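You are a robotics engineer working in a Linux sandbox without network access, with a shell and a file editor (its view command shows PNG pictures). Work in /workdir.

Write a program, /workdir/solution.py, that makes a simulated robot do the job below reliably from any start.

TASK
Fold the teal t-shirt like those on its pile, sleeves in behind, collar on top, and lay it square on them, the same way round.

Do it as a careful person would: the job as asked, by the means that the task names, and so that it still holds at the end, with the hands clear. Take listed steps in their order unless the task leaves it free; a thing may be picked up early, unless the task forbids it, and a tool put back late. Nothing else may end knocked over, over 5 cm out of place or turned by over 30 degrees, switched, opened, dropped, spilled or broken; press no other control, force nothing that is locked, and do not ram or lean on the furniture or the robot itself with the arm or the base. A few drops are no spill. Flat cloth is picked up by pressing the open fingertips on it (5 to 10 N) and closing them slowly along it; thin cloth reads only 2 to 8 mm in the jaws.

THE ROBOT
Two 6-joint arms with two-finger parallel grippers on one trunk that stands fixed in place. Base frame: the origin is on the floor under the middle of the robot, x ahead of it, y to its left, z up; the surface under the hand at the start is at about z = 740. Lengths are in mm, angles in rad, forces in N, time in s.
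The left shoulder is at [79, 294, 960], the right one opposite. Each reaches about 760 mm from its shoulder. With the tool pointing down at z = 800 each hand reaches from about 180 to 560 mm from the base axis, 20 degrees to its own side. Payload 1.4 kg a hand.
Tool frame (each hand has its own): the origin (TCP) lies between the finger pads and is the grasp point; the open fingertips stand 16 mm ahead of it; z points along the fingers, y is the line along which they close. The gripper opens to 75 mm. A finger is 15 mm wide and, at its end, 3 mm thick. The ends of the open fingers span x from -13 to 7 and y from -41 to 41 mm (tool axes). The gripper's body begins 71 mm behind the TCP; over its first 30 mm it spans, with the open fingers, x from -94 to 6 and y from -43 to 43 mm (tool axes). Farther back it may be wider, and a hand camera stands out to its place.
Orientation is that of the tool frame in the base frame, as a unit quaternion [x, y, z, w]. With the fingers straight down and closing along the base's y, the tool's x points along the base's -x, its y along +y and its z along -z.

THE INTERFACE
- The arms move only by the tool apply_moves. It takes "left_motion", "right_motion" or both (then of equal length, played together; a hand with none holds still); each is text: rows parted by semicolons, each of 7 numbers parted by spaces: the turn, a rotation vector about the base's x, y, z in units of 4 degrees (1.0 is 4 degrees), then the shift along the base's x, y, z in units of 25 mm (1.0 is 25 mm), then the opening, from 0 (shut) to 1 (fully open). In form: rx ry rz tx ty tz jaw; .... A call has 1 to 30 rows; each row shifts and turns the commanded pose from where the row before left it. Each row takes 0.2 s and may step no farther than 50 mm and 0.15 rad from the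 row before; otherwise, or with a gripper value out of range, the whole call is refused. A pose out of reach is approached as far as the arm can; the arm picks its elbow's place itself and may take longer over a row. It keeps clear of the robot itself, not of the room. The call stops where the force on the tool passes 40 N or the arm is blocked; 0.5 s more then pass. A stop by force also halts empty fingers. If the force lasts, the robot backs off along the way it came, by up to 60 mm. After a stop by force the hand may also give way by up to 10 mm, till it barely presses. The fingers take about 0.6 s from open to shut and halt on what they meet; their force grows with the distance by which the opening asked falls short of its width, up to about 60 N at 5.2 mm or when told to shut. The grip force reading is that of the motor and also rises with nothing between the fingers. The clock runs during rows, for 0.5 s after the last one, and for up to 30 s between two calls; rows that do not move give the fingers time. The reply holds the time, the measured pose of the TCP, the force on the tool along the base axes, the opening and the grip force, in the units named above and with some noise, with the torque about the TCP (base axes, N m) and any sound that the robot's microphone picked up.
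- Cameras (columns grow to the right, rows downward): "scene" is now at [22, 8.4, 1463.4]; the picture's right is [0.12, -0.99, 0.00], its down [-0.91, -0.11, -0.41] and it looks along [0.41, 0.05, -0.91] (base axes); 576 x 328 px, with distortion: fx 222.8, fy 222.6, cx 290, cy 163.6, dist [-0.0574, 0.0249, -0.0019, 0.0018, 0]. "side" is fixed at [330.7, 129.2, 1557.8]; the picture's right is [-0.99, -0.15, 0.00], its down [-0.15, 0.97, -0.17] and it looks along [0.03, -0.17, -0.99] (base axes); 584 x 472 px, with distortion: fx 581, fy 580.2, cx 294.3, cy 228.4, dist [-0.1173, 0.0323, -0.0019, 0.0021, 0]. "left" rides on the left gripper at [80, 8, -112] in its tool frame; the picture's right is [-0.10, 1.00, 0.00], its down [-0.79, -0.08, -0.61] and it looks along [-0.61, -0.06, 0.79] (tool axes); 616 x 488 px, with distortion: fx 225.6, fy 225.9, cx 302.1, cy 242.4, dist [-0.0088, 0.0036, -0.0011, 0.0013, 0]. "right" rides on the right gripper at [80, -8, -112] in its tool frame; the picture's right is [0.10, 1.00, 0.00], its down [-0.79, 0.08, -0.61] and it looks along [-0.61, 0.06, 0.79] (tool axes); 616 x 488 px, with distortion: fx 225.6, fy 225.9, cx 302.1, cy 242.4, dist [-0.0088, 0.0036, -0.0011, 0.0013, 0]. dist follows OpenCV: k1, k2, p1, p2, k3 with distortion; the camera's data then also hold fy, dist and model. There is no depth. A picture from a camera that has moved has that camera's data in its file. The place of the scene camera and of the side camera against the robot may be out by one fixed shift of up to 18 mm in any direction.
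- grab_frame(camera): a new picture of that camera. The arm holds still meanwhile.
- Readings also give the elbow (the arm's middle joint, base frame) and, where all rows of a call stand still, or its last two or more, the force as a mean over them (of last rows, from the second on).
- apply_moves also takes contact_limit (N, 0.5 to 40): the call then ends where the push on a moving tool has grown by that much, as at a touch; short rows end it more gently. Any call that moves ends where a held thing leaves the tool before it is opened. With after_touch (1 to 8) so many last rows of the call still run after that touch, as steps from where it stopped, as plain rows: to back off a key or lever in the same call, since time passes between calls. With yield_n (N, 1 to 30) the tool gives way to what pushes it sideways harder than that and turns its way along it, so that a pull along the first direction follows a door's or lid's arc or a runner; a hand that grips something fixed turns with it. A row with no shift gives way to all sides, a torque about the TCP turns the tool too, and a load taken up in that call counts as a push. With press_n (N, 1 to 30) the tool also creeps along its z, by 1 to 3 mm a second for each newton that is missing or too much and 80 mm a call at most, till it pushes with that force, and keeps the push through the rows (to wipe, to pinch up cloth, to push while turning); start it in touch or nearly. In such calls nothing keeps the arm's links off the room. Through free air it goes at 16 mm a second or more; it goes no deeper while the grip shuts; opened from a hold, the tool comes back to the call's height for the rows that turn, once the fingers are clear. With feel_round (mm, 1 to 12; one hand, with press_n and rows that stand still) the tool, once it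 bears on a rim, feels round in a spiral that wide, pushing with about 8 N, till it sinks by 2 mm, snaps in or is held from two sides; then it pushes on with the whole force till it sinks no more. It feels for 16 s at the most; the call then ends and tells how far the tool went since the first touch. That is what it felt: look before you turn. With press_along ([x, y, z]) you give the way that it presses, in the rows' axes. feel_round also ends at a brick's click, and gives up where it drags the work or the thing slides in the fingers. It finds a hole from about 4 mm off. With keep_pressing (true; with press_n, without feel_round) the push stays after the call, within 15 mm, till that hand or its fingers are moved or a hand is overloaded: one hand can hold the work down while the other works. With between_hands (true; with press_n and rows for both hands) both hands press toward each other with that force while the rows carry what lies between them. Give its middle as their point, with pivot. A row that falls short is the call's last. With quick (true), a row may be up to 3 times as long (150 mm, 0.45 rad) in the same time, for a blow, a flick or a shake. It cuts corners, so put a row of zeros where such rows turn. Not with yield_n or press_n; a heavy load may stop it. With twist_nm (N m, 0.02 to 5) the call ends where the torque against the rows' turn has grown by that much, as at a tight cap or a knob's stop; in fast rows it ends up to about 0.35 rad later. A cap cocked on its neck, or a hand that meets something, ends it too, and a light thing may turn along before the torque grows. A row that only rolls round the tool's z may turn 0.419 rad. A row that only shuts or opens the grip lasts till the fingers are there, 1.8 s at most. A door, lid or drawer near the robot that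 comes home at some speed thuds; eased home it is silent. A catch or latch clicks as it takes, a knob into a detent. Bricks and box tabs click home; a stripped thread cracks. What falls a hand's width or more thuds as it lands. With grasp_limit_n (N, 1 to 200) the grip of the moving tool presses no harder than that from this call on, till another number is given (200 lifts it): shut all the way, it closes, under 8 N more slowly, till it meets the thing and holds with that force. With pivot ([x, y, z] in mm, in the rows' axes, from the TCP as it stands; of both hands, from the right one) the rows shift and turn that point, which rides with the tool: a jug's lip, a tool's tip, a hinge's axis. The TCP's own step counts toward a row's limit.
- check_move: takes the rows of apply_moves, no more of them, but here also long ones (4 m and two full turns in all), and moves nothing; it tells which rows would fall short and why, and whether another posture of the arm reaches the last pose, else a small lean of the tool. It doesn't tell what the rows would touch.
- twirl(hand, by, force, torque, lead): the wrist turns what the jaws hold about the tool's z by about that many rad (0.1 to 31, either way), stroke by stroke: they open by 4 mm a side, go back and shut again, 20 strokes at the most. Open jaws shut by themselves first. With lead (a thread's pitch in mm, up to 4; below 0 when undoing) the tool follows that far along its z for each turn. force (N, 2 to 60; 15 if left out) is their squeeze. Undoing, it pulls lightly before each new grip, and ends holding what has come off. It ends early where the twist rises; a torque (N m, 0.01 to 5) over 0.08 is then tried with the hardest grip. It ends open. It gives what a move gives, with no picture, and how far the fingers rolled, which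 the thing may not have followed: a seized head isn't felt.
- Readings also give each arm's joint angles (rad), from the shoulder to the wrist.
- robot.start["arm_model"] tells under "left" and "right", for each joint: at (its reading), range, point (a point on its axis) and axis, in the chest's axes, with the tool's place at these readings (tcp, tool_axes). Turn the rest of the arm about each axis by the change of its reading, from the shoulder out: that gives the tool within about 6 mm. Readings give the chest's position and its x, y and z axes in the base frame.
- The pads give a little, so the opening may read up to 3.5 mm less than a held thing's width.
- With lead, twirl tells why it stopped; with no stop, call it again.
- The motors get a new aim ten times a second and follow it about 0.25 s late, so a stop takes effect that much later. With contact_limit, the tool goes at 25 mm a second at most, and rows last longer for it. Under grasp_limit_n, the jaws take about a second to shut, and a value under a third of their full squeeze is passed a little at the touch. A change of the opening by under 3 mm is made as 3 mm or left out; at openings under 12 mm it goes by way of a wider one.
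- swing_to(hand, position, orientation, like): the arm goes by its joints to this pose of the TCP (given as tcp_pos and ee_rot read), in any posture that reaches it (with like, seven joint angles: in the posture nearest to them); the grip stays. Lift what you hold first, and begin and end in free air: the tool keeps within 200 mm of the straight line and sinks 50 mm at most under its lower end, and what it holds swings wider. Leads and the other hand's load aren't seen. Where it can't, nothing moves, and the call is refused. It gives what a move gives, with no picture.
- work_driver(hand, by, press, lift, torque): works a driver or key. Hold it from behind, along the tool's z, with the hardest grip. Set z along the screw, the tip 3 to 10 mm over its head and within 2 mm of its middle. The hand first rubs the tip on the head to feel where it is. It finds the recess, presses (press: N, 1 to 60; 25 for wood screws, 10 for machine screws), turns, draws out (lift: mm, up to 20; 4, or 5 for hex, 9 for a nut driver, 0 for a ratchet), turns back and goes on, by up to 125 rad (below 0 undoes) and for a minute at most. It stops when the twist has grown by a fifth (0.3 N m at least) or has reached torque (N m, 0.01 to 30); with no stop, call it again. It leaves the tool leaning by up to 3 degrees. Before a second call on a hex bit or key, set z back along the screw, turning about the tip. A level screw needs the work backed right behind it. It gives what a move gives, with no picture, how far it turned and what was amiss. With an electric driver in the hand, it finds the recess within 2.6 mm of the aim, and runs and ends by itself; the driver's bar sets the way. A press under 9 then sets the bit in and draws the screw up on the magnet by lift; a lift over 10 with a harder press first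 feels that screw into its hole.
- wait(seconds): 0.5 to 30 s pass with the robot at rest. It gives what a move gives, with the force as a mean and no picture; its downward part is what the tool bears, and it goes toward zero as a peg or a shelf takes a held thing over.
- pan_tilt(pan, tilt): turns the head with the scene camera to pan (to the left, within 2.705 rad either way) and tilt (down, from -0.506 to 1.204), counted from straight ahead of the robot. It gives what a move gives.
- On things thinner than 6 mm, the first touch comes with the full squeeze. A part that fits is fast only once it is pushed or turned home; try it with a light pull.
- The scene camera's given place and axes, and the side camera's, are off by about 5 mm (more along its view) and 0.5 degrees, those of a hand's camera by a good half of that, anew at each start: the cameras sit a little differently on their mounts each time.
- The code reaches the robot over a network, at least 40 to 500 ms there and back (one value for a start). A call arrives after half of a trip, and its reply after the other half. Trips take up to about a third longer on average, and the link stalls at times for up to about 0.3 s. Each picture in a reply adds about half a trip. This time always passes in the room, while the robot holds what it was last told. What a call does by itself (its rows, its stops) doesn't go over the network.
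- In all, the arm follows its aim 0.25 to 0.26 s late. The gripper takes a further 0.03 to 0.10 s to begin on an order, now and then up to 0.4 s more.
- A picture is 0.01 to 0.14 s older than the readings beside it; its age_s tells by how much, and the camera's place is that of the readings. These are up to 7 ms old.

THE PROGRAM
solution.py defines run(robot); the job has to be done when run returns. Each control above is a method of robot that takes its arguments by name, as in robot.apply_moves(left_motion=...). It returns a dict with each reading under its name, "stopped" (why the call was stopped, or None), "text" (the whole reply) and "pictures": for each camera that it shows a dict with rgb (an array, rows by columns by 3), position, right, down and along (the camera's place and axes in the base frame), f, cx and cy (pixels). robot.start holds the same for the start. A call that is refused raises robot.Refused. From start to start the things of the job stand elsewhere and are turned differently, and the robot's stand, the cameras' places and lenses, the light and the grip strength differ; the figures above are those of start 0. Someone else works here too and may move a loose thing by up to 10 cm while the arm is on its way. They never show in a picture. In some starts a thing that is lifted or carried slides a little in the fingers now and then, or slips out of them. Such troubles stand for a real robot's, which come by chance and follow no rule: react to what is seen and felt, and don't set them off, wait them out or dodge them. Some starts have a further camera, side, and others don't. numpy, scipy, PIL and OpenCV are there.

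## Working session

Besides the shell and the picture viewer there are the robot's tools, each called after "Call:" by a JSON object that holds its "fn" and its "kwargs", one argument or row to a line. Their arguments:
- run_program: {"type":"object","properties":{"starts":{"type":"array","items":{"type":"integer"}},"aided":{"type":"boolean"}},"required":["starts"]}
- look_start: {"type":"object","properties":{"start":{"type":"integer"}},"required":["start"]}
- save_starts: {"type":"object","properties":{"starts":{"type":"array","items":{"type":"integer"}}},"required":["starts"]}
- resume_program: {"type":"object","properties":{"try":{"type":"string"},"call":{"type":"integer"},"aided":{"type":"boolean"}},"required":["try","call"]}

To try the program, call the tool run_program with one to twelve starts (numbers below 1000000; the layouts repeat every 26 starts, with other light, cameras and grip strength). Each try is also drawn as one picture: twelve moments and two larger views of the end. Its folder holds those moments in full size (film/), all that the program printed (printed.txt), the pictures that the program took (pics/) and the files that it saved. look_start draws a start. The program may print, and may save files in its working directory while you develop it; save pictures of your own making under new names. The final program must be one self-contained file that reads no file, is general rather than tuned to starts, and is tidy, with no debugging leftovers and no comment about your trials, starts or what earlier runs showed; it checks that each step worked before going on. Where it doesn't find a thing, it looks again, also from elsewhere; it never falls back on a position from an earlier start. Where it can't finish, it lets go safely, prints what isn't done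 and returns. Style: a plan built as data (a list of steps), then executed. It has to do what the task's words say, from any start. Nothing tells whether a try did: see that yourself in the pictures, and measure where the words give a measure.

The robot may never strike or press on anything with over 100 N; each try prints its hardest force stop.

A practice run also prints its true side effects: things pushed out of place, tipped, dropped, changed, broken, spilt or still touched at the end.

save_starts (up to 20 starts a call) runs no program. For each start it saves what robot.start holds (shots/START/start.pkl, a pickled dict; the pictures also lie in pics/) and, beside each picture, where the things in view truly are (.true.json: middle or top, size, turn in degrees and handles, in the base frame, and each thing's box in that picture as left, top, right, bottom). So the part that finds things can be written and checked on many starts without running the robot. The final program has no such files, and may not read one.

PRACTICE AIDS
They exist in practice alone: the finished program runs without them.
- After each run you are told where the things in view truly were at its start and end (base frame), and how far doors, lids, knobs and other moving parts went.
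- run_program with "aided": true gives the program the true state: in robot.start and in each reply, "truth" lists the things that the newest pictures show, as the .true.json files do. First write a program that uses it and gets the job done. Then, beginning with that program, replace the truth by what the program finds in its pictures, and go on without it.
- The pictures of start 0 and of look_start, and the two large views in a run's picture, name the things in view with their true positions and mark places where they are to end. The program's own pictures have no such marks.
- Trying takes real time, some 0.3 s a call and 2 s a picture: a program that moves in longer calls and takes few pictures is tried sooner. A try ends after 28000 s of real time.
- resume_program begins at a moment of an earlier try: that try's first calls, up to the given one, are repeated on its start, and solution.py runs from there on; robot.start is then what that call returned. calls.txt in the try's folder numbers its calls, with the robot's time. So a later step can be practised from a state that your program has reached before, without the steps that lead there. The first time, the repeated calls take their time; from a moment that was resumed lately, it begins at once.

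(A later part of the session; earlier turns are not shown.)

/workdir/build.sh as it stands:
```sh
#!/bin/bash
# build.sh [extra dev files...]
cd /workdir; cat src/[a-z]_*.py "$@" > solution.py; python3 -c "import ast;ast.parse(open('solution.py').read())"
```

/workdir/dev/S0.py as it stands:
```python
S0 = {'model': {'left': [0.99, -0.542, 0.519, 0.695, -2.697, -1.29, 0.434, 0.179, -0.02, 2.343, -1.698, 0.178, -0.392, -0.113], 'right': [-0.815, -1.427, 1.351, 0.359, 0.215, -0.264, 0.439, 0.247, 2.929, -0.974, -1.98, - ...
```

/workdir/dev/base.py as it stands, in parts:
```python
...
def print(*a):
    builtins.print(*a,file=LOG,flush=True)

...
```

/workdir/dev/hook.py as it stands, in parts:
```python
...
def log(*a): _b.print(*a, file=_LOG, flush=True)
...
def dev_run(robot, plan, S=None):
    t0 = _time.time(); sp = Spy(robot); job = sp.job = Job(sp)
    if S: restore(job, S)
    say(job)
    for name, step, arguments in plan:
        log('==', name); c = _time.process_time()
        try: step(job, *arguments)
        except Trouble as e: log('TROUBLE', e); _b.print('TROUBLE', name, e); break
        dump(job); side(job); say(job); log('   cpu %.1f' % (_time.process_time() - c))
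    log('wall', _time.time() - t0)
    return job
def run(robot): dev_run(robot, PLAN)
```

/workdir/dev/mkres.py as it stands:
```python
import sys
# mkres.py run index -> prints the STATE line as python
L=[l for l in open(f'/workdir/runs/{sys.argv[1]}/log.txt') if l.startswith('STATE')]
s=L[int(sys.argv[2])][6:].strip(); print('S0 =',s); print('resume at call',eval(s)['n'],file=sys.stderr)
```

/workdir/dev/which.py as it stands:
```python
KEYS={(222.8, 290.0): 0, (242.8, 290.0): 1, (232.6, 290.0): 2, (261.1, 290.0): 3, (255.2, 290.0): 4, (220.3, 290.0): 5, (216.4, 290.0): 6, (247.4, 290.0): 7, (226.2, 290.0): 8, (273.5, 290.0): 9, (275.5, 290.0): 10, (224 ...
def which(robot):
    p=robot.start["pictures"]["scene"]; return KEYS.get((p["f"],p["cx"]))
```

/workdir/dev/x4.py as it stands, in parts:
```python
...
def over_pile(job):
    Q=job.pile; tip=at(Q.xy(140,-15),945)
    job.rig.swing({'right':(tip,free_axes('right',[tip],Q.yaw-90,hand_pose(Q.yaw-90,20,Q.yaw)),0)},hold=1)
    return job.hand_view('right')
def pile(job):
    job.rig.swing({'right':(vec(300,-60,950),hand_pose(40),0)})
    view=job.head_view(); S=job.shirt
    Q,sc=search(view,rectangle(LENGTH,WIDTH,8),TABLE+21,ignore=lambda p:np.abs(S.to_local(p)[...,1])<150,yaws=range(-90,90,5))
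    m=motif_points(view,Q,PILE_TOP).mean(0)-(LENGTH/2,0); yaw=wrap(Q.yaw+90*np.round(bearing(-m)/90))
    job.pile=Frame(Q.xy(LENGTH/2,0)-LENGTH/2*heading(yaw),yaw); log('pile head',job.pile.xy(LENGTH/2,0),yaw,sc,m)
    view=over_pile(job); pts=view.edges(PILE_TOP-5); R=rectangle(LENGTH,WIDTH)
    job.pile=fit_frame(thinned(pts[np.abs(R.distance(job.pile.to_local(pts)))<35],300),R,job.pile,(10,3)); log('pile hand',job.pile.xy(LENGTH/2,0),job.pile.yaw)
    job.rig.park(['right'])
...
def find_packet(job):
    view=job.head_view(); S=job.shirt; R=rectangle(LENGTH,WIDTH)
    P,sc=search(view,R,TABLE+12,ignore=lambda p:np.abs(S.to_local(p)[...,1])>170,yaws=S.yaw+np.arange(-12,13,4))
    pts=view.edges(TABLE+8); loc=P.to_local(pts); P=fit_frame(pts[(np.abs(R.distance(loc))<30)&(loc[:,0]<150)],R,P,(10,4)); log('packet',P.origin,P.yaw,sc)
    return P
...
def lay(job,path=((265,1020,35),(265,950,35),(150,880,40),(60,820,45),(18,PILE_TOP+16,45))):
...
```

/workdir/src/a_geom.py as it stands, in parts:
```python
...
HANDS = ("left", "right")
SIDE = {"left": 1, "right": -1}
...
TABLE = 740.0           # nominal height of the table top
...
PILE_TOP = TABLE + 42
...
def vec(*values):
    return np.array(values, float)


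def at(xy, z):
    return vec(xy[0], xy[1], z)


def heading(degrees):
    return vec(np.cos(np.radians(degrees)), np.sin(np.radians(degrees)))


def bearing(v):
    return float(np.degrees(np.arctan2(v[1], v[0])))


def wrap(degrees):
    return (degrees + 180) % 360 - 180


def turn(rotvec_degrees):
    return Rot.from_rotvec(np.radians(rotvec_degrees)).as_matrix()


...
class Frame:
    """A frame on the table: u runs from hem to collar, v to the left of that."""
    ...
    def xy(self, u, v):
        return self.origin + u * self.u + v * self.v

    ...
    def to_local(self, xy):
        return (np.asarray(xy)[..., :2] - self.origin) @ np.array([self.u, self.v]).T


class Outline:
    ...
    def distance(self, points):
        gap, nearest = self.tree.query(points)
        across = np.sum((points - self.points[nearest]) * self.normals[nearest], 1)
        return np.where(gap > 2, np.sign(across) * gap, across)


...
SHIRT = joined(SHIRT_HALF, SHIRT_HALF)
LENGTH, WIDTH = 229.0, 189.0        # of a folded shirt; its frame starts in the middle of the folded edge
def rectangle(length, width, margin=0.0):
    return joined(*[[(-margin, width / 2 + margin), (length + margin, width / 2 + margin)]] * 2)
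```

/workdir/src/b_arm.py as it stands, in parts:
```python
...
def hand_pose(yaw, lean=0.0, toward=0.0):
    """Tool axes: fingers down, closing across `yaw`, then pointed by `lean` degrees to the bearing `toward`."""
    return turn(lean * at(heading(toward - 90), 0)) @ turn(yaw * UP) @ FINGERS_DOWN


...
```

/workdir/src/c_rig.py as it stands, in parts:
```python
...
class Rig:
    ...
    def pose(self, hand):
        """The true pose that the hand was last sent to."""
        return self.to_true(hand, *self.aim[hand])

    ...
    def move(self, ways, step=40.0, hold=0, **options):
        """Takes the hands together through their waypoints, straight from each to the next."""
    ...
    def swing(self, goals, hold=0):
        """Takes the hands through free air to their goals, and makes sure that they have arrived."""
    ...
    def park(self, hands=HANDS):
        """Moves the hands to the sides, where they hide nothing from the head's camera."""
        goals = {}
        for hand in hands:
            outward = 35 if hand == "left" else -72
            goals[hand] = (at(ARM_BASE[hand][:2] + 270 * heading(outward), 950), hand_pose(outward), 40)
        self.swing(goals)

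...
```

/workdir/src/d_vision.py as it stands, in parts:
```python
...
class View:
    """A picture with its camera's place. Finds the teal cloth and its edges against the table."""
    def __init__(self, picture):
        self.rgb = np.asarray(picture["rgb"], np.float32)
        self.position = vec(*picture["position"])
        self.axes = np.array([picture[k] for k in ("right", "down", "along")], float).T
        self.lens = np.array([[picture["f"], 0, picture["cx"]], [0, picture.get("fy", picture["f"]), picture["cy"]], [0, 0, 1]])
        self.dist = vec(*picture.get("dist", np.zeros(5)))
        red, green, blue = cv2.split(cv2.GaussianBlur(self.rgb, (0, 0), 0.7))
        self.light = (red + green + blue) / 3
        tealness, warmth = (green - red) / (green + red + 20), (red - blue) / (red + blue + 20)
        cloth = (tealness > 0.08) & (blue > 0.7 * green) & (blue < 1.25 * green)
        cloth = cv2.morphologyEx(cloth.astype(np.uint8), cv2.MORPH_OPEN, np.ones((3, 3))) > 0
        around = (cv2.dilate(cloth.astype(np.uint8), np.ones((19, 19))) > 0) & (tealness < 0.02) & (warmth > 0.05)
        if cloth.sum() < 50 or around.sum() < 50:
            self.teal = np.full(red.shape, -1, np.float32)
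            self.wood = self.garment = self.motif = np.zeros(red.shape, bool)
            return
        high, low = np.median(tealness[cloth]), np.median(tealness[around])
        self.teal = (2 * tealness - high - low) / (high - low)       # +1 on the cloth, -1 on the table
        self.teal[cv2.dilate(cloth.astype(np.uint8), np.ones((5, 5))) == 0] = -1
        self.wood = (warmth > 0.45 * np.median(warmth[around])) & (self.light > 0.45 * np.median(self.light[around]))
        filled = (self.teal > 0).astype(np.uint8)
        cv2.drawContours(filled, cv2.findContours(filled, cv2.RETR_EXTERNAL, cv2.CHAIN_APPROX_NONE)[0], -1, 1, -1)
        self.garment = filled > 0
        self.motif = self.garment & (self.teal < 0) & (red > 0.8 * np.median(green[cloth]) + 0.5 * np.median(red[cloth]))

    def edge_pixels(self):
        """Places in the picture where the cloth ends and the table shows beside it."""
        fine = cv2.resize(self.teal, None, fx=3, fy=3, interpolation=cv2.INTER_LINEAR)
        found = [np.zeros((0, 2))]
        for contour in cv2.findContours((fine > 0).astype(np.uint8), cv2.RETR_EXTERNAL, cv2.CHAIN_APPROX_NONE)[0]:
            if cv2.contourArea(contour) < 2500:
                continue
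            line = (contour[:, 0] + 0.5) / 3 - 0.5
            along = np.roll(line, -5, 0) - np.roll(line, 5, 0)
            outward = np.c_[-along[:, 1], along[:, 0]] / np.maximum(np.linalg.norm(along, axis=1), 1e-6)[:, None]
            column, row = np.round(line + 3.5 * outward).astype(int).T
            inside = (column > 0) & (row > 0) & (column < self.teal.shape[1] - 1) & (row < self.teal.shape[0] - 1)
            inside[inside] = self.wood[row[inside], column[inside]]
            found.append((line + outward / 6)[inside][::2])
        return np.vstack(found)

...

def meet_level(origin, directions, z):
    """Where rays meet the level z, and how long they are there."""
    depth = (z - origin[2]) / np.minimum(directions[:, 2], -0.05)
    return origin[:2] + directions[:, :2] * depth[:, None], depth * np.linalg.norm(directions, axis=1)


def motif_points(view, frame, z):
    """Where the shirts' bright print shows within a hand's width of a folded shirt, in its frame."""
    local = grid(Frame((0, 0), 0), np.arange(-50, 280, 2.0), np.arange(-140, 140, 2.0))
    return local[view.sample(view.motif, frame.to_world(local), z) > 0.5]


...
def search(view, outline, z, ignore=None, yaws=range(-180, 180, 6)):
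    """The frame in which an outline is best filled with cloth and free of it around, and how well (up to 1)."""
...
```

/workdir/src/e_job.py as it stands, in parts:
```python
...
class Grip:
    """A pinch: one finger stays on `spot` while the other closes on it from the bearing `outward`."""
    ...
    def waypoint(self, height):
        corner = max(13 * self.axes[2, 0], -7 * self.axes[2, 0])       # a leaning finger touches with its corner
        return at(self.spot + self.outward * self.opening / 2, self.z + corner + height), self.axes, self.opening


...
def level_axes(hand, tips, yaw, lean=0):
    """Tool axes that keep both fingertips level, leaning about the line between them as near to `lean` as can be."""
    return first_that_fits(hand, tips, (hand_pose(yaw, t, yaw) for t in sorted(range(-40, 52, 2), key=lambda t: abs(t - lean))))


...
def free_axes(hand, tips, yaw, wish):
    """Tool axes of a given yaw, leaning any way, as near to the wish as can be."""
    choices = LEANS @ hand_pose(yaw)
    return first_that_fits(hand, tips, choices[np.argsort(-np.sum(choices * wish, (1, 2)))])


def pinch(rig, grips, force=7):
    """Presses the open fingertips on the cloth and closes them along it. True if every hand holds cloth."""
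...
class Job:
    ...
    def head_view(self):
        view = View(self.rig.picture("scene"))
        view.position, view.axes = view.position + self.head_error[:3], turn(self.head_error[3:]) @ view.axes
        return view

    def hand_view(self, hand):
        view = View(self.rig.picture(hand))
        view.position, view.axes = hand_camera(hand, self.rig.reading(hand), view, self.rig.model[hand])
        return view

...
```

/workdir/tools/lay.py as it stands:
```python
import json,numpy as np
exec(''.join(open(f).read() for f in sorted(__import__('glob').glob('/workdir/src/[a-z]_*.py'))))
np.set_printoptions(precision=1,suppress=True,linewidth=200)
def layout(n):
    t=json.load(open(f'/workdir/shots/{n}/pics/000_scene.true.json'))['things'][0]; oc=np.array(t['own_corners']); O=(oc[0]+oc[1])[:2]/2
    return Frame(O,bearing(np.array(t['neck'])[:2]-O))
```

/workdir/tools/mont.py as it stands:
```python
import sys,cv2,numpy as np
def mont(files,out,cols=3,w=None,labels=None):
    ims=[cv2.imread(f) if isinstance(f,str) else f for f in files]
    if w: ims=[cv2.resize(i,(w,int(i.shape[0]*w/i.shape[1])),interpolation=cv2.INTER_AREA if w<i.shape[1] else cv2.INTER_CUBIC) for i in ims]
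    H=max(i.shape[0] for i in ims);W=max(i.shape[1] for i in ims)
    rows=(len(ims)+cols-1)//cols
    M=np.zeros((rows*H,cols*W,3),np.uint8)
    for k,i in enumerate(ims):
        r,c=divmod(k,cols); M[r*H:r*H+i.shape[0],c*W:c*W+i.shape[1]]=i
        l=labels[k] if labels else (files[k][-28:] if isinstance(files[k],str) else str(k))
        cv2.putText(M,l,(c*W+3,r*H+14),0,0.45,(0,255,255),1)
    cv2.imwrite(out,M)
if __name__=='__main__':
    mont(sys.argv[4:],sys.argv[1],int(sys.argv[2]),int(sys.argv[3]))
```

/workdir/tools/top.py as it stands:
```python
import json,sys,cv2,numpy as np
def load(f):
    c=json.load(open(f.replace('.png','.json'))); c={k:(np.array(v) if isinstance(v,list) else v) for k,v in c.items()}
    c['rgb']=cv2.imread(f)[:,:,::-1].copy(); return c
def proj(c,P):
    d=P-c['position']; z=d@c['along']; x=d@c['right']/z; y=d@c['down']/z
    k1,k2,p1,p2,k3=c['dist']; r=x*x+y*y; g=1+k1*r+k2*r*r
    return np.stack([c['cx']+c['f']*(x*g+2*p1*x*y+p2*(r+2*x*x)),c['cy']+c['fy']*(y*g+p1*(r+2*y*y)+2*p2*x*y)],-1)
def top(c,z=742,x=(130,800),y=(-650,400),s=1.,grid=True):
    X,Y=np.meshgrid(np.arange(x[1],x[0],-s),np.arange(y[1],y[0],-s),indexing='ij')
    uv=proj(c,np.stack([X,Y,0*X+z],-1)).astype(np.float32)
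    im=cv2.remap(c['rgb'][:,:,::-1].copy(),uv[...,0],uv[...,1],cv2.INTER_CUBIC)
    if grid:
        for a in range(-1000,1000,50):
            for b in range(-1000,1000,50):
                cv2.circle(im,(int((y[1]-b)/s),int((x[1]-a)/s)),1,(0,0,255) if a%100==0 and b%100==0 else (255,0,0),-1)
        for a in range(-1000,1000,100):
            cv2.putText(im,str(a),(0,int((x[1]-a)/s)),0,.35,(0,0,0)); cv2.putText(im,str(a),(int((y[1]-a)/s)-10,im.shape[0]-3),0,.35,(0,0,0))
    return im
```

View /workdir/view/a.png

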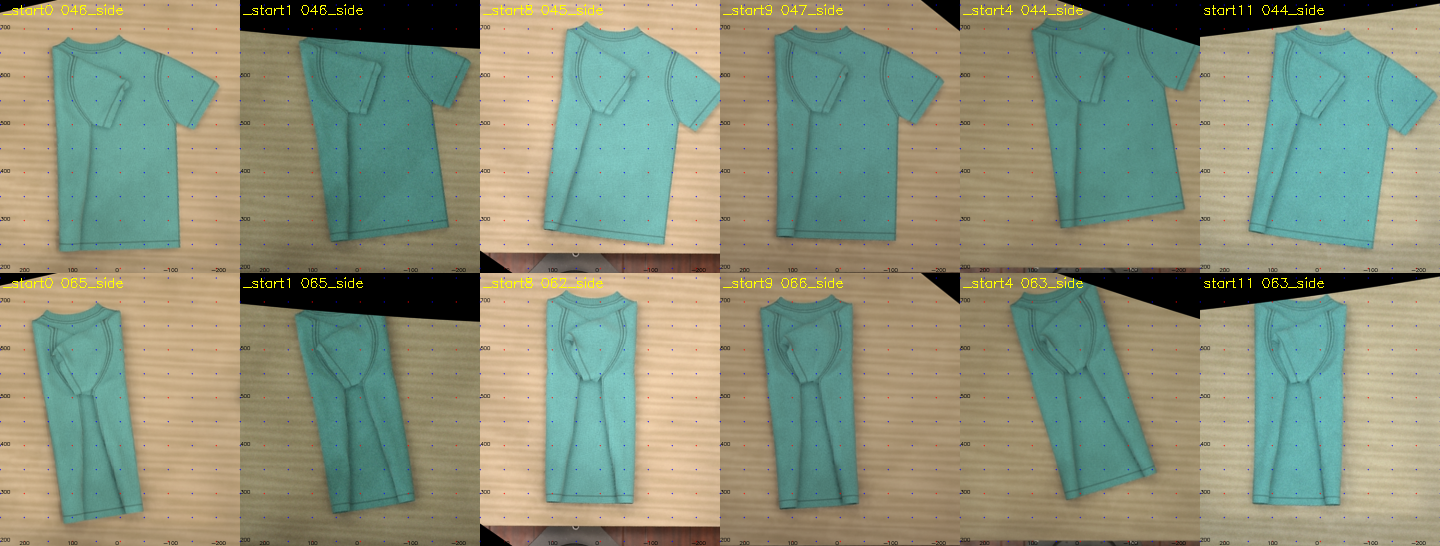

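```bash
cd /workdir; python3 - <<'E'
s=open('dev/hook.py').read()
s=s.replace("""name, e); break
""","""name, e); break
        except Exception as e:
            import traceback; log(traceback.format_exc()); _b.print('BUG', name, repr(e)[:100]); break
""")
open('dev/hook.py','w').write(s)
s=open('dev/x4.py').read()
s=s.replace("    job.rig.swing({'right':(vec(300,-60,950),hand_pose(40),0)})\n","")
open('dev/x4.py','w').write(s)
E
cat >> tools/lay.py <<'E'
import sys,glob; sys.path.insert(0,'/workdir/tools')
from top import load
from mont import mont
def states(d): return [eval(l[6:]) for l in open(f'/workdir/runs/{d}/log.txt') if l.startswith('STATE')]
def pics(d,c): return sorted(f for f in glob.glob(f'/workdir/runs/{d}/pics/*_{c}.png') if '/000_' not in f)
def headview(f,S):
    v=View(load(f)); e=np.array(S['head']); v.position=v.position+e[:3]; v.axes=turn(e[3:])@v.axes; return v
E
cat > /tmp/f.py <<'E'
exec(open('/workdir/tools/lay.py').read())
ims=[]
for n in (0,8,9,1,4,11):
    d=f'014_start{n}'; St=states(d)[0]; view=headview(pics(d,'scene')[1],St); S=Frame(St['shirt'][:2],St['shirt'][2])
    Q,sc=search(view,rectangle(LENGTH,WIDTH,8),TABLE+21,ignore=lambda p:SHIRT.distance(S.to_local(p).reshape(-1,2)).reshape(p.shape[:2])<10,yaws=range(-90,90,5))
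    m=motif_points(view,Q,PILE_TOP); c=m.mean(0)-(LENGTH/2,0); yaw=wrap(Q.yaw+90*np.round(bearing(-c)/90))
    print(n,Q.xy(LENGTH/2,0),yaw,round(sc,2),len(m),c); ims.append(cv2.imread(pics(d,'scene')[1])[20:260,130:500])
mont(ims,'/workdir/view/a.png',3,370)
E
python3 /tmp/f.py
```

```text
0 [ 545. -395.] -40.0 0.76 1148 [-61.3 -10.9]
8 [ 450. -400.] nan 0.68 0 [nan nan]
9 [ 430. -410.] -30.0 0.76 1163 [-63.1   0.8]
1 [ 395. -495.] nan 0.69 0 [nan nan]
4 [ 355. -505.] 0.0 0.8 1144 [-59.    6.7]
11 [ 330. -500.] nan 0.7 0 [nan nan]/tmp/f.py:6: RuntimeWarning: Mean of empty slice.
  m=motif_points(view,Q,PILE_TOP); c=m.mean(0)-(LENGTH/2,0); yaw=wrap(Q.yaw+90*np.round(bearing(-c)/90))
numpy/_core/_methods.py:136: RuntimeWarning: invalid value encountered in divide
  ret = um.true_divide(
```

View /workdir/view/a.png

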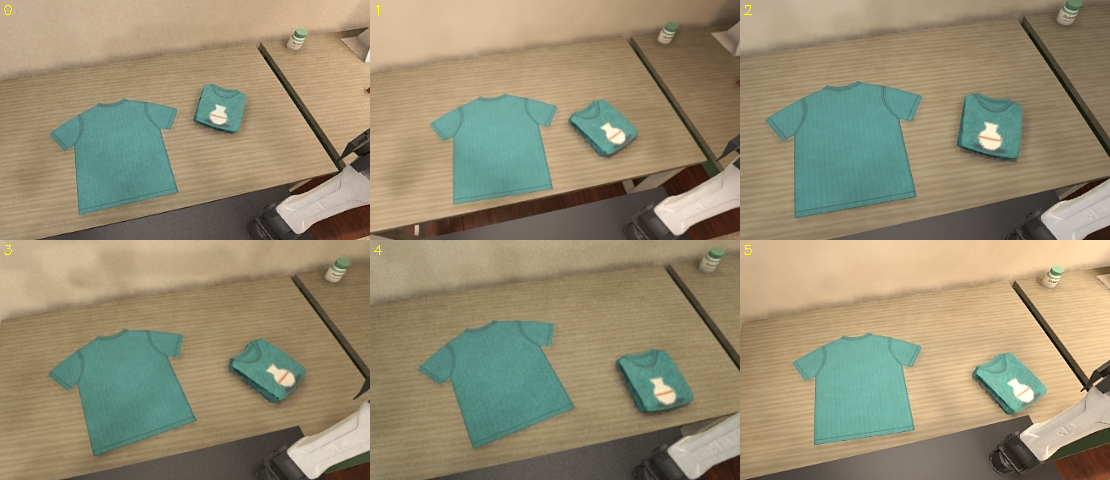

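```bash
cd /workdir; python3 - <<'E'
s=open('src/d_vision.py').read()
a=s.index("        filled = (self.teal > 0)"); b=s.index("    def edge_pixels")
s=s[:a]+'''        self.motif = filled(self.teal > 0, cv2.convexHull) & (self.teal < 0) & (blue > 1.25 * np.median(blue[around]))
        self.garment = filled((self.teal > 0) | self.motif)
        self.wood &= ~self.garment

'''+s[b:]
s=s.replace('''def meet_level(''','''def filled(mask, shape=lambda contour: contour):
    """A mask with each of its patches filled out to its outline, or to a shape made from that."""
    result = np.zeros(mask.shape, np.uint8)
    for contour in cv2.findContours(mask.astype(np.uint8), cv2.RETR_EXTERNAL, cv2.CHAIN_APPROX_SIMPLE)[0]:
        cv2.fillPoly(result, [shape(contour)], 1)
    return result > 0


def meet_level(''')
open('src/d_vision.py','w').write(s)
E
python3 /tmp/f.py; ./build.sh dev/hook.py dev/which.py dev/x4.py
```

```text
0 [ 545. -395.] -40.0 0.76 1242 [-61.6 -11. ]
8 [ 450. -400.] 30.0 0.76 1217 [-57.2  15.9]
9 [ 430. -410.] -30.0 0.76 1225 [-62.9   0.9]
1 [ 395. -495.] 30.0 0.8 1208 [-58.3   8.7]
4 [ 355. -505.] 0.0 0.8 1210 [-58.1   6.8]
11 [ 330. -500.] 15.0 0.77 1240 [-64.4   4.5]
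```

Call:
{"fn": "run_program", "kwargs": {
  "starts": [0,8,9,1,4,11],
  "aided": true
}}

```text
start 0: the program ran to its end; ended at 161 s after 86 calls; force stops 0; side effects: none; picture: runs/015_start0/film.png
truly, at the start (base frame, mm): teal t-shirt middle [473.0, 32.0, 742.0], its own corners (two of the hem, then the upper outer ends) [[245.0, -138.0, 742.0], [239.0, 195.0, 742.0], [583.0, 287.0, 743.0], [592.0, -218.0, 743.0]], the middle of its top edge [676.0, 36.0, 742.0], 100% lying open
truly, at the end (base frame, mm): teal t-shirt middle [528.0, -373.0, 802.0], its own corners (two of the hem, then the upper outer ends) [[613.0, -371.0, 808.0], [615.0, -488.0, 787.0], [567.0, -325.0, 809.0], [549.0, -419.0, 793.0]], the middle of its top edge [606.0, -402.0, 784.0], 24% lying open; folded teal t-shirt middle [546.0, -397.0, 771.0], turned -121.0 degrees; folded teal t-shirt middle [554.0, -395.0, 750.0], turned -124.0 degrees

start 8: the program ran to its end; ended at 134 s after 82 calls; force stops 0; side effects: none; picture: runs/015_start8/film.png
truly, at the start (base frame, mm): teal t-shirt middle [499.0, 13.0, 742.0], its own corners (two of the hem, then the upper outer ends) [[260.0, -142.0, 742.0], [276.0, 190.0, 742.0], [626.0, 259.0, 743.0], [601.0, -245.0, 743.0]], the middle of its top edge [702.0, 3.0, 742.0], 100% lying open; folded teal t-shirt middle [456.0, -390.0, 771.0], turned -67.0 degrees; folded teal t-shirt middle [464.0, -382.0, 750.0], turned -70.0 degrees
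truly, at the end (base frame, mm): teal t-shirt middle [483.0, -370.0, 799.0], its own corners (two of the hem, then the upper outer ends) [[563.0, -323.0, 786.0], [544.0, -365.0, 783.0], [600.0, -368.0, 750.0], [547.0, -361.0, 799.0]], the middle of its top edge [567.0, -355.0, 793.0], 26% lying open; folded teal t-shirt middle [456.0, -390.0, 771.0], turned -67.0 degrees; folded teal t-shirt middle [464.0, -382.0, 750.0], turned -70.0 degrees

start 9: the program ran to its end; ended at 147 s after 85 calls; force stops 0; side effects: none; picture: runs/015_start9/film.png
truly, at the start (base frame, mm): teal t-shirt middle [490.0, 33.0, 742.0], its own corners (two of the hem, then the upper outer ends) [[254.0, -126.0, 742.0], [264.0, 207.0, 742.0], [613.0, 282.0, 743.0], [597.0, -223.0, 743.0]], the middle of its top edge [693.0, 27.0, 742.0], 100% lying open; folded teal t-shirt middle [423.0, -406.0, 771.0], turned -117.0 degrees; folded teal t-shirt middle [432.0, -403.0, 750.0], turned -119.0 degrees
truly, at the end (base frame, mm): teal t-shirt middle [440.0, -394.0, 799.0], its own corners (two of the hem, then the upper outer ends) [[519.0, -382.0, 800.0], [513.0, -469.0, 783.0], [523.0, -514.0, 767.0], [466.0, -424.0, 802.0]], the middle of its top edge [523.0, -395.0, 785.0], 28% lying open; folded teal t-shirt middle [423.0, -406.0, 771.0], turned -117.0 degrees; folded teal t-shirt middle [432.0, -403.0, 750.0], turned -119.0 degrees

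start 1: the program ran to its end; ended at 147 s after 83 calls; force stops 0; side effects: none; picture: runs/015_start1/film.png
truly, at the start (base frame, mm): teal t-shirt middle [485.0, -4.0, 742.0], its own corners (two of the hem, then the upper outer ends) [[277.0, -199.0, 742.0], [234.0, 131.0, 742.0], [567.0, 261.0, 743.0], [631.0, -240.0, 743.0]], the middle of its top edge [686.0, 22.0, 742.0], 100% lying open; folded teal t-shirt middle [403.0, -489.0, 771.0], turned -59.0 degrees; folded teal t-shirt middle [408.0, -484.0, 750.0], turned -62.0 degrees
truly, at the end (base frame, mm): teal t-shirt middle [384.0, -481.0, 800.0], its own corners (two of the hem, then the upper outer ends) [[407.0, -402.0, 789.0], [529.0, -466.0, 787.0], [359.0, -416.0, 802.0], [437.0, -490.0, 788.0]], the middle of its top edge [455.0, -404.0, 783.0], 27% lying open; folded teal t-shirt middle [403.0, -489.0, 771.0], turned -59.0 degrees; folded teal t-shirt middle [408.0, -484.0, 750.0], turned -62.0 degrees

start 4: the program ran to its end; ended at 133 s after 83 calls; force stops 0; side effects: none; picture: runs/015_start4/film.png
truly, at the start (base frame, mm): teal t-shirt middle [508.0, -12.0, 742.0], its own corners (two of the hem, then the upper outer ends) [[314.0, -221.0, 742.0], [248.0, 105.0, 742.0], [570.0, 258.0, 743.0], [671.0, -236.0, 743.0]], the middle of its top edge [707.0, 29.0, 742.0], 100% lying open; folded teal t-shirt middle [352.0, -499.0, 771.0], turned -88.0 degrees; folded teal t-shirt middle [362.0, -494.0, 750.0], turned -91.0 degrees
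truly, at the end (base frame, mm): teal t-shirt middle [366.0, -490.0, 800.0], its own corners (two of the hem, then the upper outer ends) [[370.0, -433.0, 783.0], [471.0, -515.0, 776.0], [519.0, -484.0, 777.0], [383.0, -511.0, 800.0]], the middle of its top edge [445.0, -486.0, 785.0], 26% lying open; folded teal t-shirt middle [352.0, -499.0, 771.0], turned -88.0 degrees; folded teal t-shirt middle [362.0, -494.0, 750.0], turned -91.0 degrees

start 11: the program ran to its end; ended at 134 s after 83 calls; force stops 0; side effects: none; picture: runs/015_start11/film.png
truly, at the start (base frame, mm): teal t-shirt middle [472.0, 37.0, 742.0], its own corners (two of the hem, then the upper outer ends) [[230.0, -113.0, 742.0], [253.0, 219.0, 742.0], [604.0, 281.0, 743.0], [569.0, -223.0, 743.0]], the middle of its top edge [674.0, 23.0, 742.0], 100% lying open; folded teal t-shirt middle [325.0, -495.0, 771.0], turned -72.0 degrees; folded teal t-shirt middle [334.0, -484.0, 750.0], turned -74.0 degrees
truly, at the end (base frame, mm): teal t-shirt middle [333.0, -492.0, 801.0], its own corners (two of the hem, then the upper outer ends) [[365.0, -466.0, 784.0], [435.0, -495.0, 783.0], [400.0, -439.0, 797.0], [390.0, -506.0, 798.0]], the middle of its top edge [413.0, -464.0, 792.0], 24% lying open; folded teal t-shirt middle [325.0, -495.0, 771.0], turned -72.0 degrees; folded teal t-shirt middle [334.0, -484.0, 750.0], turned -74.0 degrees
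```

```bash
cd /workdir; rm view/a.png; python3 tools/res.py 015 0 8 9 1 4 11; grep -h -E "STOP|>>|TROUBLE|^pile hand" runs/015*/log.txt | cut -c1-200
```

```text
pile hand [ 529.9 -400.6] -31.43326766854553
pile hand [ 395.4 -496. ] 25.23463943395457
pile hand [ 327.7 -503.6] 18.23029887769768
pile hand [ 365.6 -510.1] 1.504903501880046
     >> right hand out of reach, approached as far as the arm can: row 4 (row 4: the arm can't take that pose from this posture; short by 5.0 mm and 0.0 rad)
pile hand [ 458.9 -399.6] 22.225156993186193
pile hand [ 436.1 -419.1] -27.306061066224153
```

View /workdir/view/a.png

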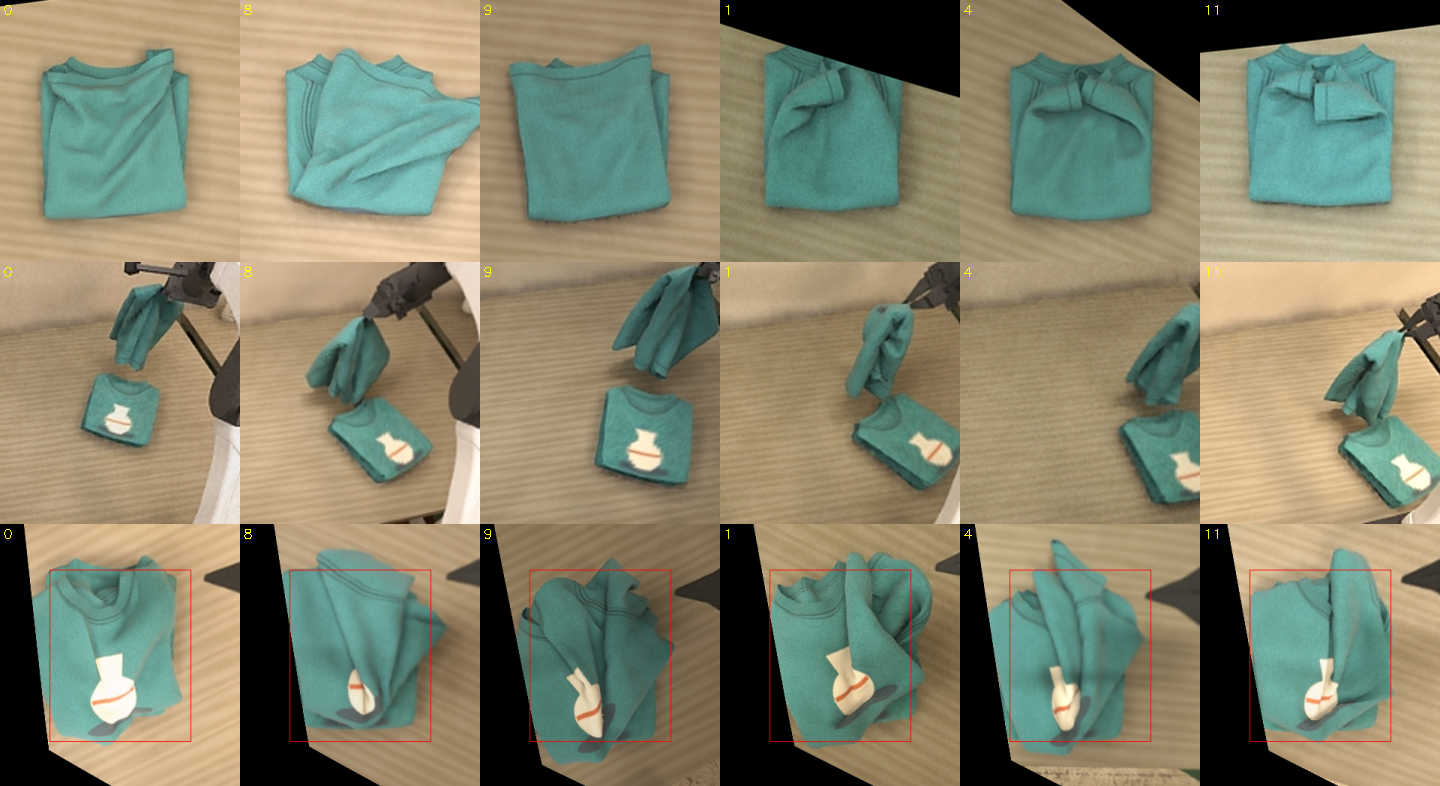

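```bash
cd /workdir; python3 dev/mkres.py 015_start9 4 > dev/S0.py; grep -E "pinch<half2|half2<" runs/015_start8/log.txt | cut -c1-200 | sed -n 4,8p; cat > dev/x5.py <<'E'
DIAG=40; TRAIL=185
def slide(job,c=130,zt=25,zp=26):
    rig=job.rig; P=find_packet(job); Q=job.pile
    D=Frame(P.xy(0,-94),P.yaw+DIAG); E=Frame(Q.xy(0,-94),Q.yaw+DIAG)
    spot=D.xy(42,0)
    g=Grip(spot,D.yaw+180,level_axes('right',[at(spot,TABLE),at(spot,TABLE+80)],D.yaw-90),54,TABLE+4)
    rig.swing({'right':g.waypoint(70)},hold=1); pinch(rig,{'right':g})
    H0=D.xy(36,0); R0=H0+TRAIL*D.u; R1=E.xy(36+TRAIL,0); C=R1+c*E.u
    a0=wrap(bearing(R0-C)-D.yaw)
    path=[(R0,D.yaw+a0*f) for f in np.linspace(0,1,int(abs(a0)/5)+2)]
    for f in np.linspace(0,1,41)[1:]:
        path.append(((1-f)**2*R0+2*f*(1-f)*C+f*f*R1,bearing((1-f)*(R0-C)+f*(C-R1))))
    way=[]
    for R,a in path:
        H=R-TRAIL*heading(a); gap=rectangle(LENGTH,WIDTH).distance(Q.to_local(H)[None])[0]
        z=np.interp(gap,[20,110],[PILE_TOP+zp,TABLE+zt]); tip=at(H,z)
        way.append((tip,free_axes('right',[tip],a-90,hand_pose(a-90,35,a)),0))
    n=len(way); cuts=[0,n-36,n-26,n-17,n-9,n]
    for i,j in zip(cuts,cuts[1:]):
        rig.move({'right':way[i:j]},step=18); job.head_view(); job.hand_view('right')
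    tip,axes=rig.pose('right')
    rig.move({'right':[(tip,axes,26)]})
    rig.move({'right':[(tip-at(E.u*35,-10),axes,26),(tip-at(E.u*30,-90),axes,26)]},step=15)
    over_pile(job); rig.park(['right']); job.head_view()
def run(robot): dev_run(robot,[('slide',slide,())],S0)
E
./build.sh dev/hook.py dev/which.py dev/x4.py dev/S0.py dev/x5.py
```

```text
[61] pinch<half2  t=89 |l8 [296  85 748] e[-4 -2 -7] F[-2  1  5] w3.6 g50 |r8 [302 -50 749] e[-2  3 -6] F[-1 -1  8] w4.4 g50
[62] half2<dev_run  t=94 |l20 [671  98 768] e[-0  0  2] F[ 3 -1  0] w3.6 g50 |r20 [676 -41 765] e[-0  1 -1] F[0 1 0] w4.2 g50
[63] half2<dev_run  t=94 |l1 [672  98 768] e[1 0 2] F[-1  0 -0] w15.6 g0 |r1 [677 -41 765] e[ 1  0 -1] F[-1 -1  1] w16.1 g0
[64] half2<dev_run  t=97 |l11 [639 179 855] e[-0  2 -1] F[ 2 -0  0] w15.6 g0 |r11 [ 646 -124  852] e[-2 -1 -4] F[1 1 0] w16.1 g0resume at call 65
```

Call:
{"fn": "resume_program", "kwargs": {
  "try": "015_start9",
  "call": 65,
  "aided": true
}}

```text
start 9: the program ran to its end; ended at 151 s after 28 calls; force stops 0; side effects: none; picture: runs/016_start9/film.png
truly, at the start (base frame, mm): teal t-shirt middle [490.0, 33.0, 742.0], its own corners (two of the hem, then the upper outer ends) [[254.0, -126.0, 742.0], [264.0, 207.0, 742.0], [613.0, 282.0, 743.0], [597.0, -223.0, 743.0]], the middle of its top edge [693.0, 27.0, 742.0], 100% lying open; folded teal t-shirt middle [423.0, -406.0, 771.0], turned -117.0 degrees; folded teal t-shirt middle [432.0, -403.0, 750.0], turned -119.0 degrees
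truly, at the end (base frame, mm): teal t-shirt middle [421.0, -416.0, 793.0], its own corners (two of the hem, then the upper outer ends) [[451.0, -533.0, 793.0], [550.0, -418.0, 788.0], [420.0, -464.0, 793.0], [473.0, -407.0, 797.0]], the middle of its top edge [499.0, -483.0, 771.0], 26% lying open; folded teal t-shirt middle [390.0, -411.0, 771.0], turned -136.0 degrees; folded teal t-shirt middle [423.0, -406.0, 750.0], turned -125.0 degrees
```

```bash
cd /workdir; rm view/a.png; cat > tools/seq.py <<'E'
# seq.py run cols width cams [from]: scene pictures rectified to top view, hand pictures raw
exec(open('/workdir/tools/lay.py').read())
import os; from top import top
d=sys.argv[1]; cams=sys.argv[4].split(',')
fs=sorted(f for c in cams for f in pics(d,c))[int(sys.argv[5]) if len(sys.argv)>5 else 0:]
X=eval(os.environ.get('X','(200,780)'));Y=eval(os.environ.get('Y','(-620,160)'))
mont([top(load(f),z=float(os.environ.get('Z',770)),x=X,y=Y,grid=False) if 'scene' in f or 'side' in f else cv2.imread(f) for f in fs],'/workdir/view/a.png',int(sys.argv[2]),int(sys.argv[3]),[os.path.basename(f)[:-4] for f in fs])
E
python3 tools/seq.py 016_start9 4 340 scene,right 1; grep -E "STOP|>>|TROUBLE|r8 " runs/016*/log.txt | cut -c1-200
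```

```text
[71] pinch<slide  t=119 |r8 [546 -26 748] e[  2  -4 -10] F[-2 -1  7] w6.7 g11
[89] swing<over_pile  t=147 |r8 [ 452 -442  937] e[-0  2 -8] F[-1  0 -0] w0.0 g41
```

View /workdir/view/a.png

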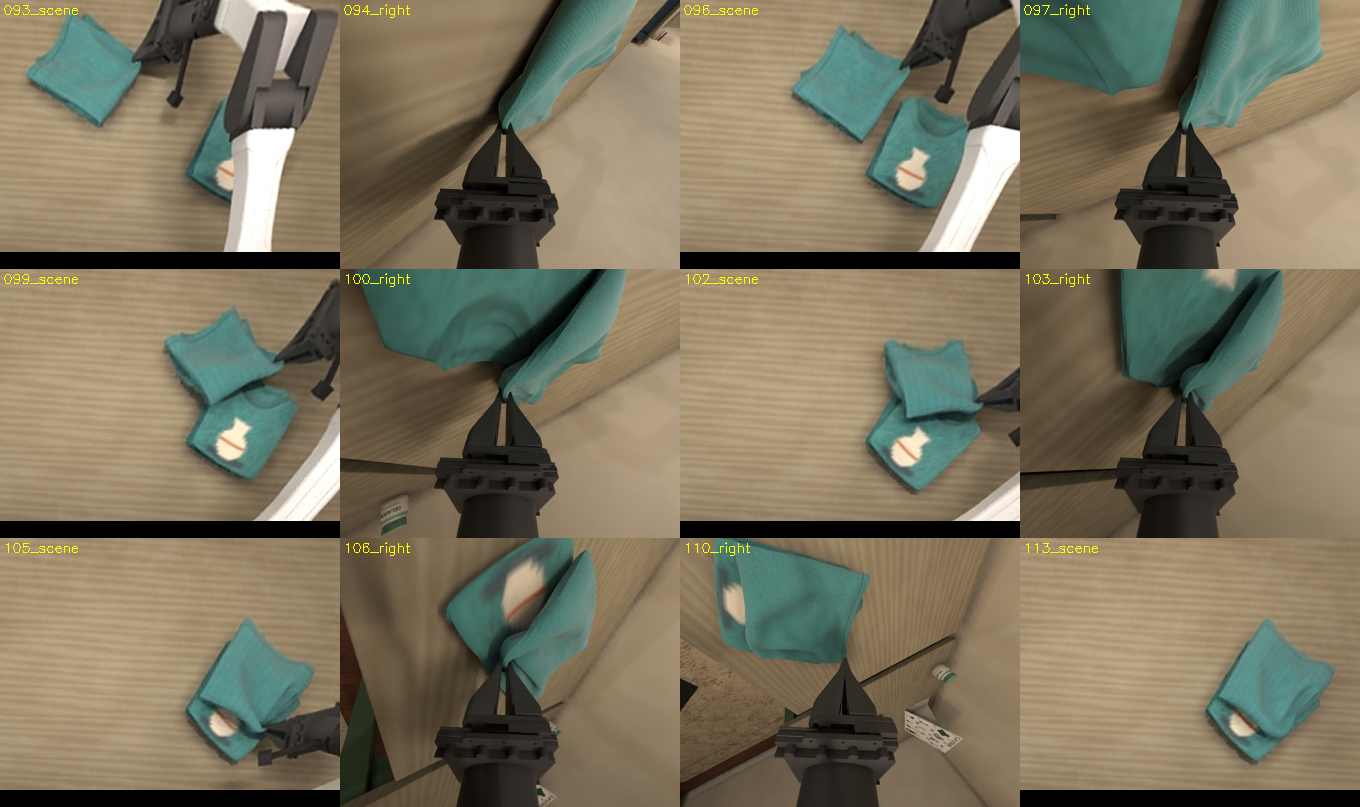

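```bash
cd /workdir; cat > dev/x6.py <<'E'
def flip(job,bite=34,opening=54,half=68):
    rig=job.rig; P=find_packet(job); grips={}
    for hand, side in SIDE.items():
        spot = P.xy(bite, side * half); mid=spot-opening/2*P.u
        grips[hand] = Grip(spot, P.yaw + 180, level_axes(hand, [at(mid, TABLE), at(mid, TABLE + 60)], P.yaw - side * 90, 25), opening, TABLE + 4)
    rig.swing({h: g.waypoint(70) for h, g in grips.items()}, hold=1); pinch(rig, grips)
    T=Frame((280,20),0)
    def both(F,u,z,lean,opening=0,v=half+2):
        o={}
        for h,s in SIDE.items():
            tip=at(F.xy(u,s*v),z); o[h]=(tip,free_axes(h,[tip],F.yaw-s*90,turn(-lean*at(F.v,0))@hand_pose(F.yaw-s*90,25,F.yaw-s*90)),opening)
        return o
    def go(L,step): rig.move({h:[w[h] for w in L] for h in HANDS},step=step)
    go([both(P,45,790,0),both(P,100,900,10),both(P,90,1010,10),both(T,10,1010,0),both(T,10,1010,0),both(T,10,1010,0)],22); job.head_view(); job.hand_view('right')
    go([both(T,30,960,0),both(T,110,865,-5),both(T,180,795,-15),both(T,222,TABLE+22,-20)],14)
    rig.move({h:[(*rig.pose(h),36)] for h in HANDS})
    go([both(T,255,TABLE+26,-20,36),both(T,262,TABLE+70,-10,36),both(T,240,TABLE+110,0,36,130)],18)
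    rig.park(); job.shirt=Frame(T.xy(235,0),180)
DIAG=40; TRAIL=185
def slide(job,c=150,zt=25,zh=170):
    rig=job.rig; P=find_packet(job); Q=job.pile
    D=Frame(P.xy(0,-94),P.yaw+DIAG); E=Frame(Q.xy(0,-94),Q.yaw+DIAG)
    spot=D.xy(42,0); y0=D.yaw+90
    g=Grip(spot,D.yaw+180,level_axes('right',[at(spot,TABLE),at(spot,TABLE+80)],D.yaw-90),54,TABLE+4)
    rig.swing({'right':g.waypoint(70)},hold=1); pinch(rig,{'right':g})
    H0=D.xy(36,0); R0=H0+TRAIL*D.u; R1=E.xy(440,0); C=R1+60*E.u
    a0=wrap(bearing(R0-C)-D.yaw)
    path=[(R0,D.yaw+a0*f) for f in np.linspace(0,1,int(abs(a0)/5)+2)]; n0=len(path)
    for f in np.linspace(0,1,41)[1:]:
        path.append(((1-f)**2*R0+2*f*(1-f)*C+f*f*R1,bearing((1-f)*(R0-C)+f*(C-R1))))
    way=[]
    def wp(H,z,a,lean=35):
        tip=at(H,z); return (tip,free_axes('right',[tip],a-90,hand_pose(a-90,lean,a)),0)
    for R,a in path:
        gap=np.linalg.norm(R-Q.xy(LENGTH,WIDTH/2)); h=np.interp(np.linalg.norm(R-R1),[200,380],[zh,zt]); way.append(wp(R-np.interp(h,[25,170],[TRAIL,120])*heading(a),TABLE+h,a,20))
    way+=[wp(E.xy(u,0),z,E.yaw) for u,z in ((260,TABLE+zh),(200,TABLE+zh-10),(110,PILE_TOP+65),(30,PILE_TOP+24))]
    n=len(way); cuts=[0,n0,n-20,n-4,n-2,n]
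    for i,j in zip(cuts,cuts[1:]):
        rig.move({'right':way[i:j]},step=18); job.head_view()
    tip,axes=rig.pose('right')
    rig.move({'right':[(tip,axes,32)]})
    rig.move({'right':[(tip-at(E.u*35,-10),axes,32),(tip-at(E.u*30,-90),axes,32)]},step=15)
    over_pile(job); rig.park(['right']); job.head_view()
def run(robot): dev_run(robot,[('flip',flip,()),('slide',slide,())],S0)
E
./build.sh dev/hook.py dev/which.py dev/x4.py dev/S0.py dev/x6.py
```

```text
(no output)
```

Call:
{"fn": "resume_program", "kwargs": {
  "try": "015_start9",
  "call": 65,
  "aided": true
}}

```text
start 9: the program ran to its end; ended at 153 s after 19 calls; force stops 0; side effects: none; picture: runs/017_start9/film.png
truly, at the start (base frame, mm): teal t-shirt middle [490.0, 33.0, 742.0], its own corners (two of the hem, then the upper outer ends) [[254.0, -126.0, 742.0], [264.0, 207.0, 742.0], [613.0, 282.0, 743.0], [597.0, -223.0, 743.0]], the middle of its top edge [693.0, 27.0, 742.0], 100% lying open; folded teal t-shirt middle [423.0, -406.0, 771.0], turned -117.0 degrees; folded teal t-shirt middle [432.0, -403.0, 750.0], turned -119.0 degrees
truly, at the end (base frame, mm): teal t-shirt middle [439.0, 12.0, 755.0], its own corners (two of the hem, then the upper outer ends) [[358.0, -48.0, 742.0], [380.0, 94.0, 744.0], [381.0, -23.0, 755.0], [414.0, 42.0, 753.0]], the middle of its top edge [326.0, -12.0, 742.0], 29% lying open; folded teal t-shirt middle [432.0, -403.0, 750.0], turned -119.0 degrees; folded teal t-shirt middle [423.0, -406.0, 771.0], turned -117.0 degrees
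TROUBLE slide the right hand cannot get to its place
```

```bash
cd /workdir; rm view/a.png; python3 tools/seq.py 017_start9 4 340 scene,right,side 1; grep -E "STOP|>>|TROUBLE|r8 " runs/017*/log.txt | cut -c1-200
```

```text
[71] pinch<flip  t=120 |l8 [524 111 745] e[ -5  -4 -10] F[-2 -0  7] w8.1 g15 |r8 [539 -17 746] e[ -6   4 -10] F[-4 -1  6] w8.4 g23
TROUBLE the right hand cannot get to its place
```

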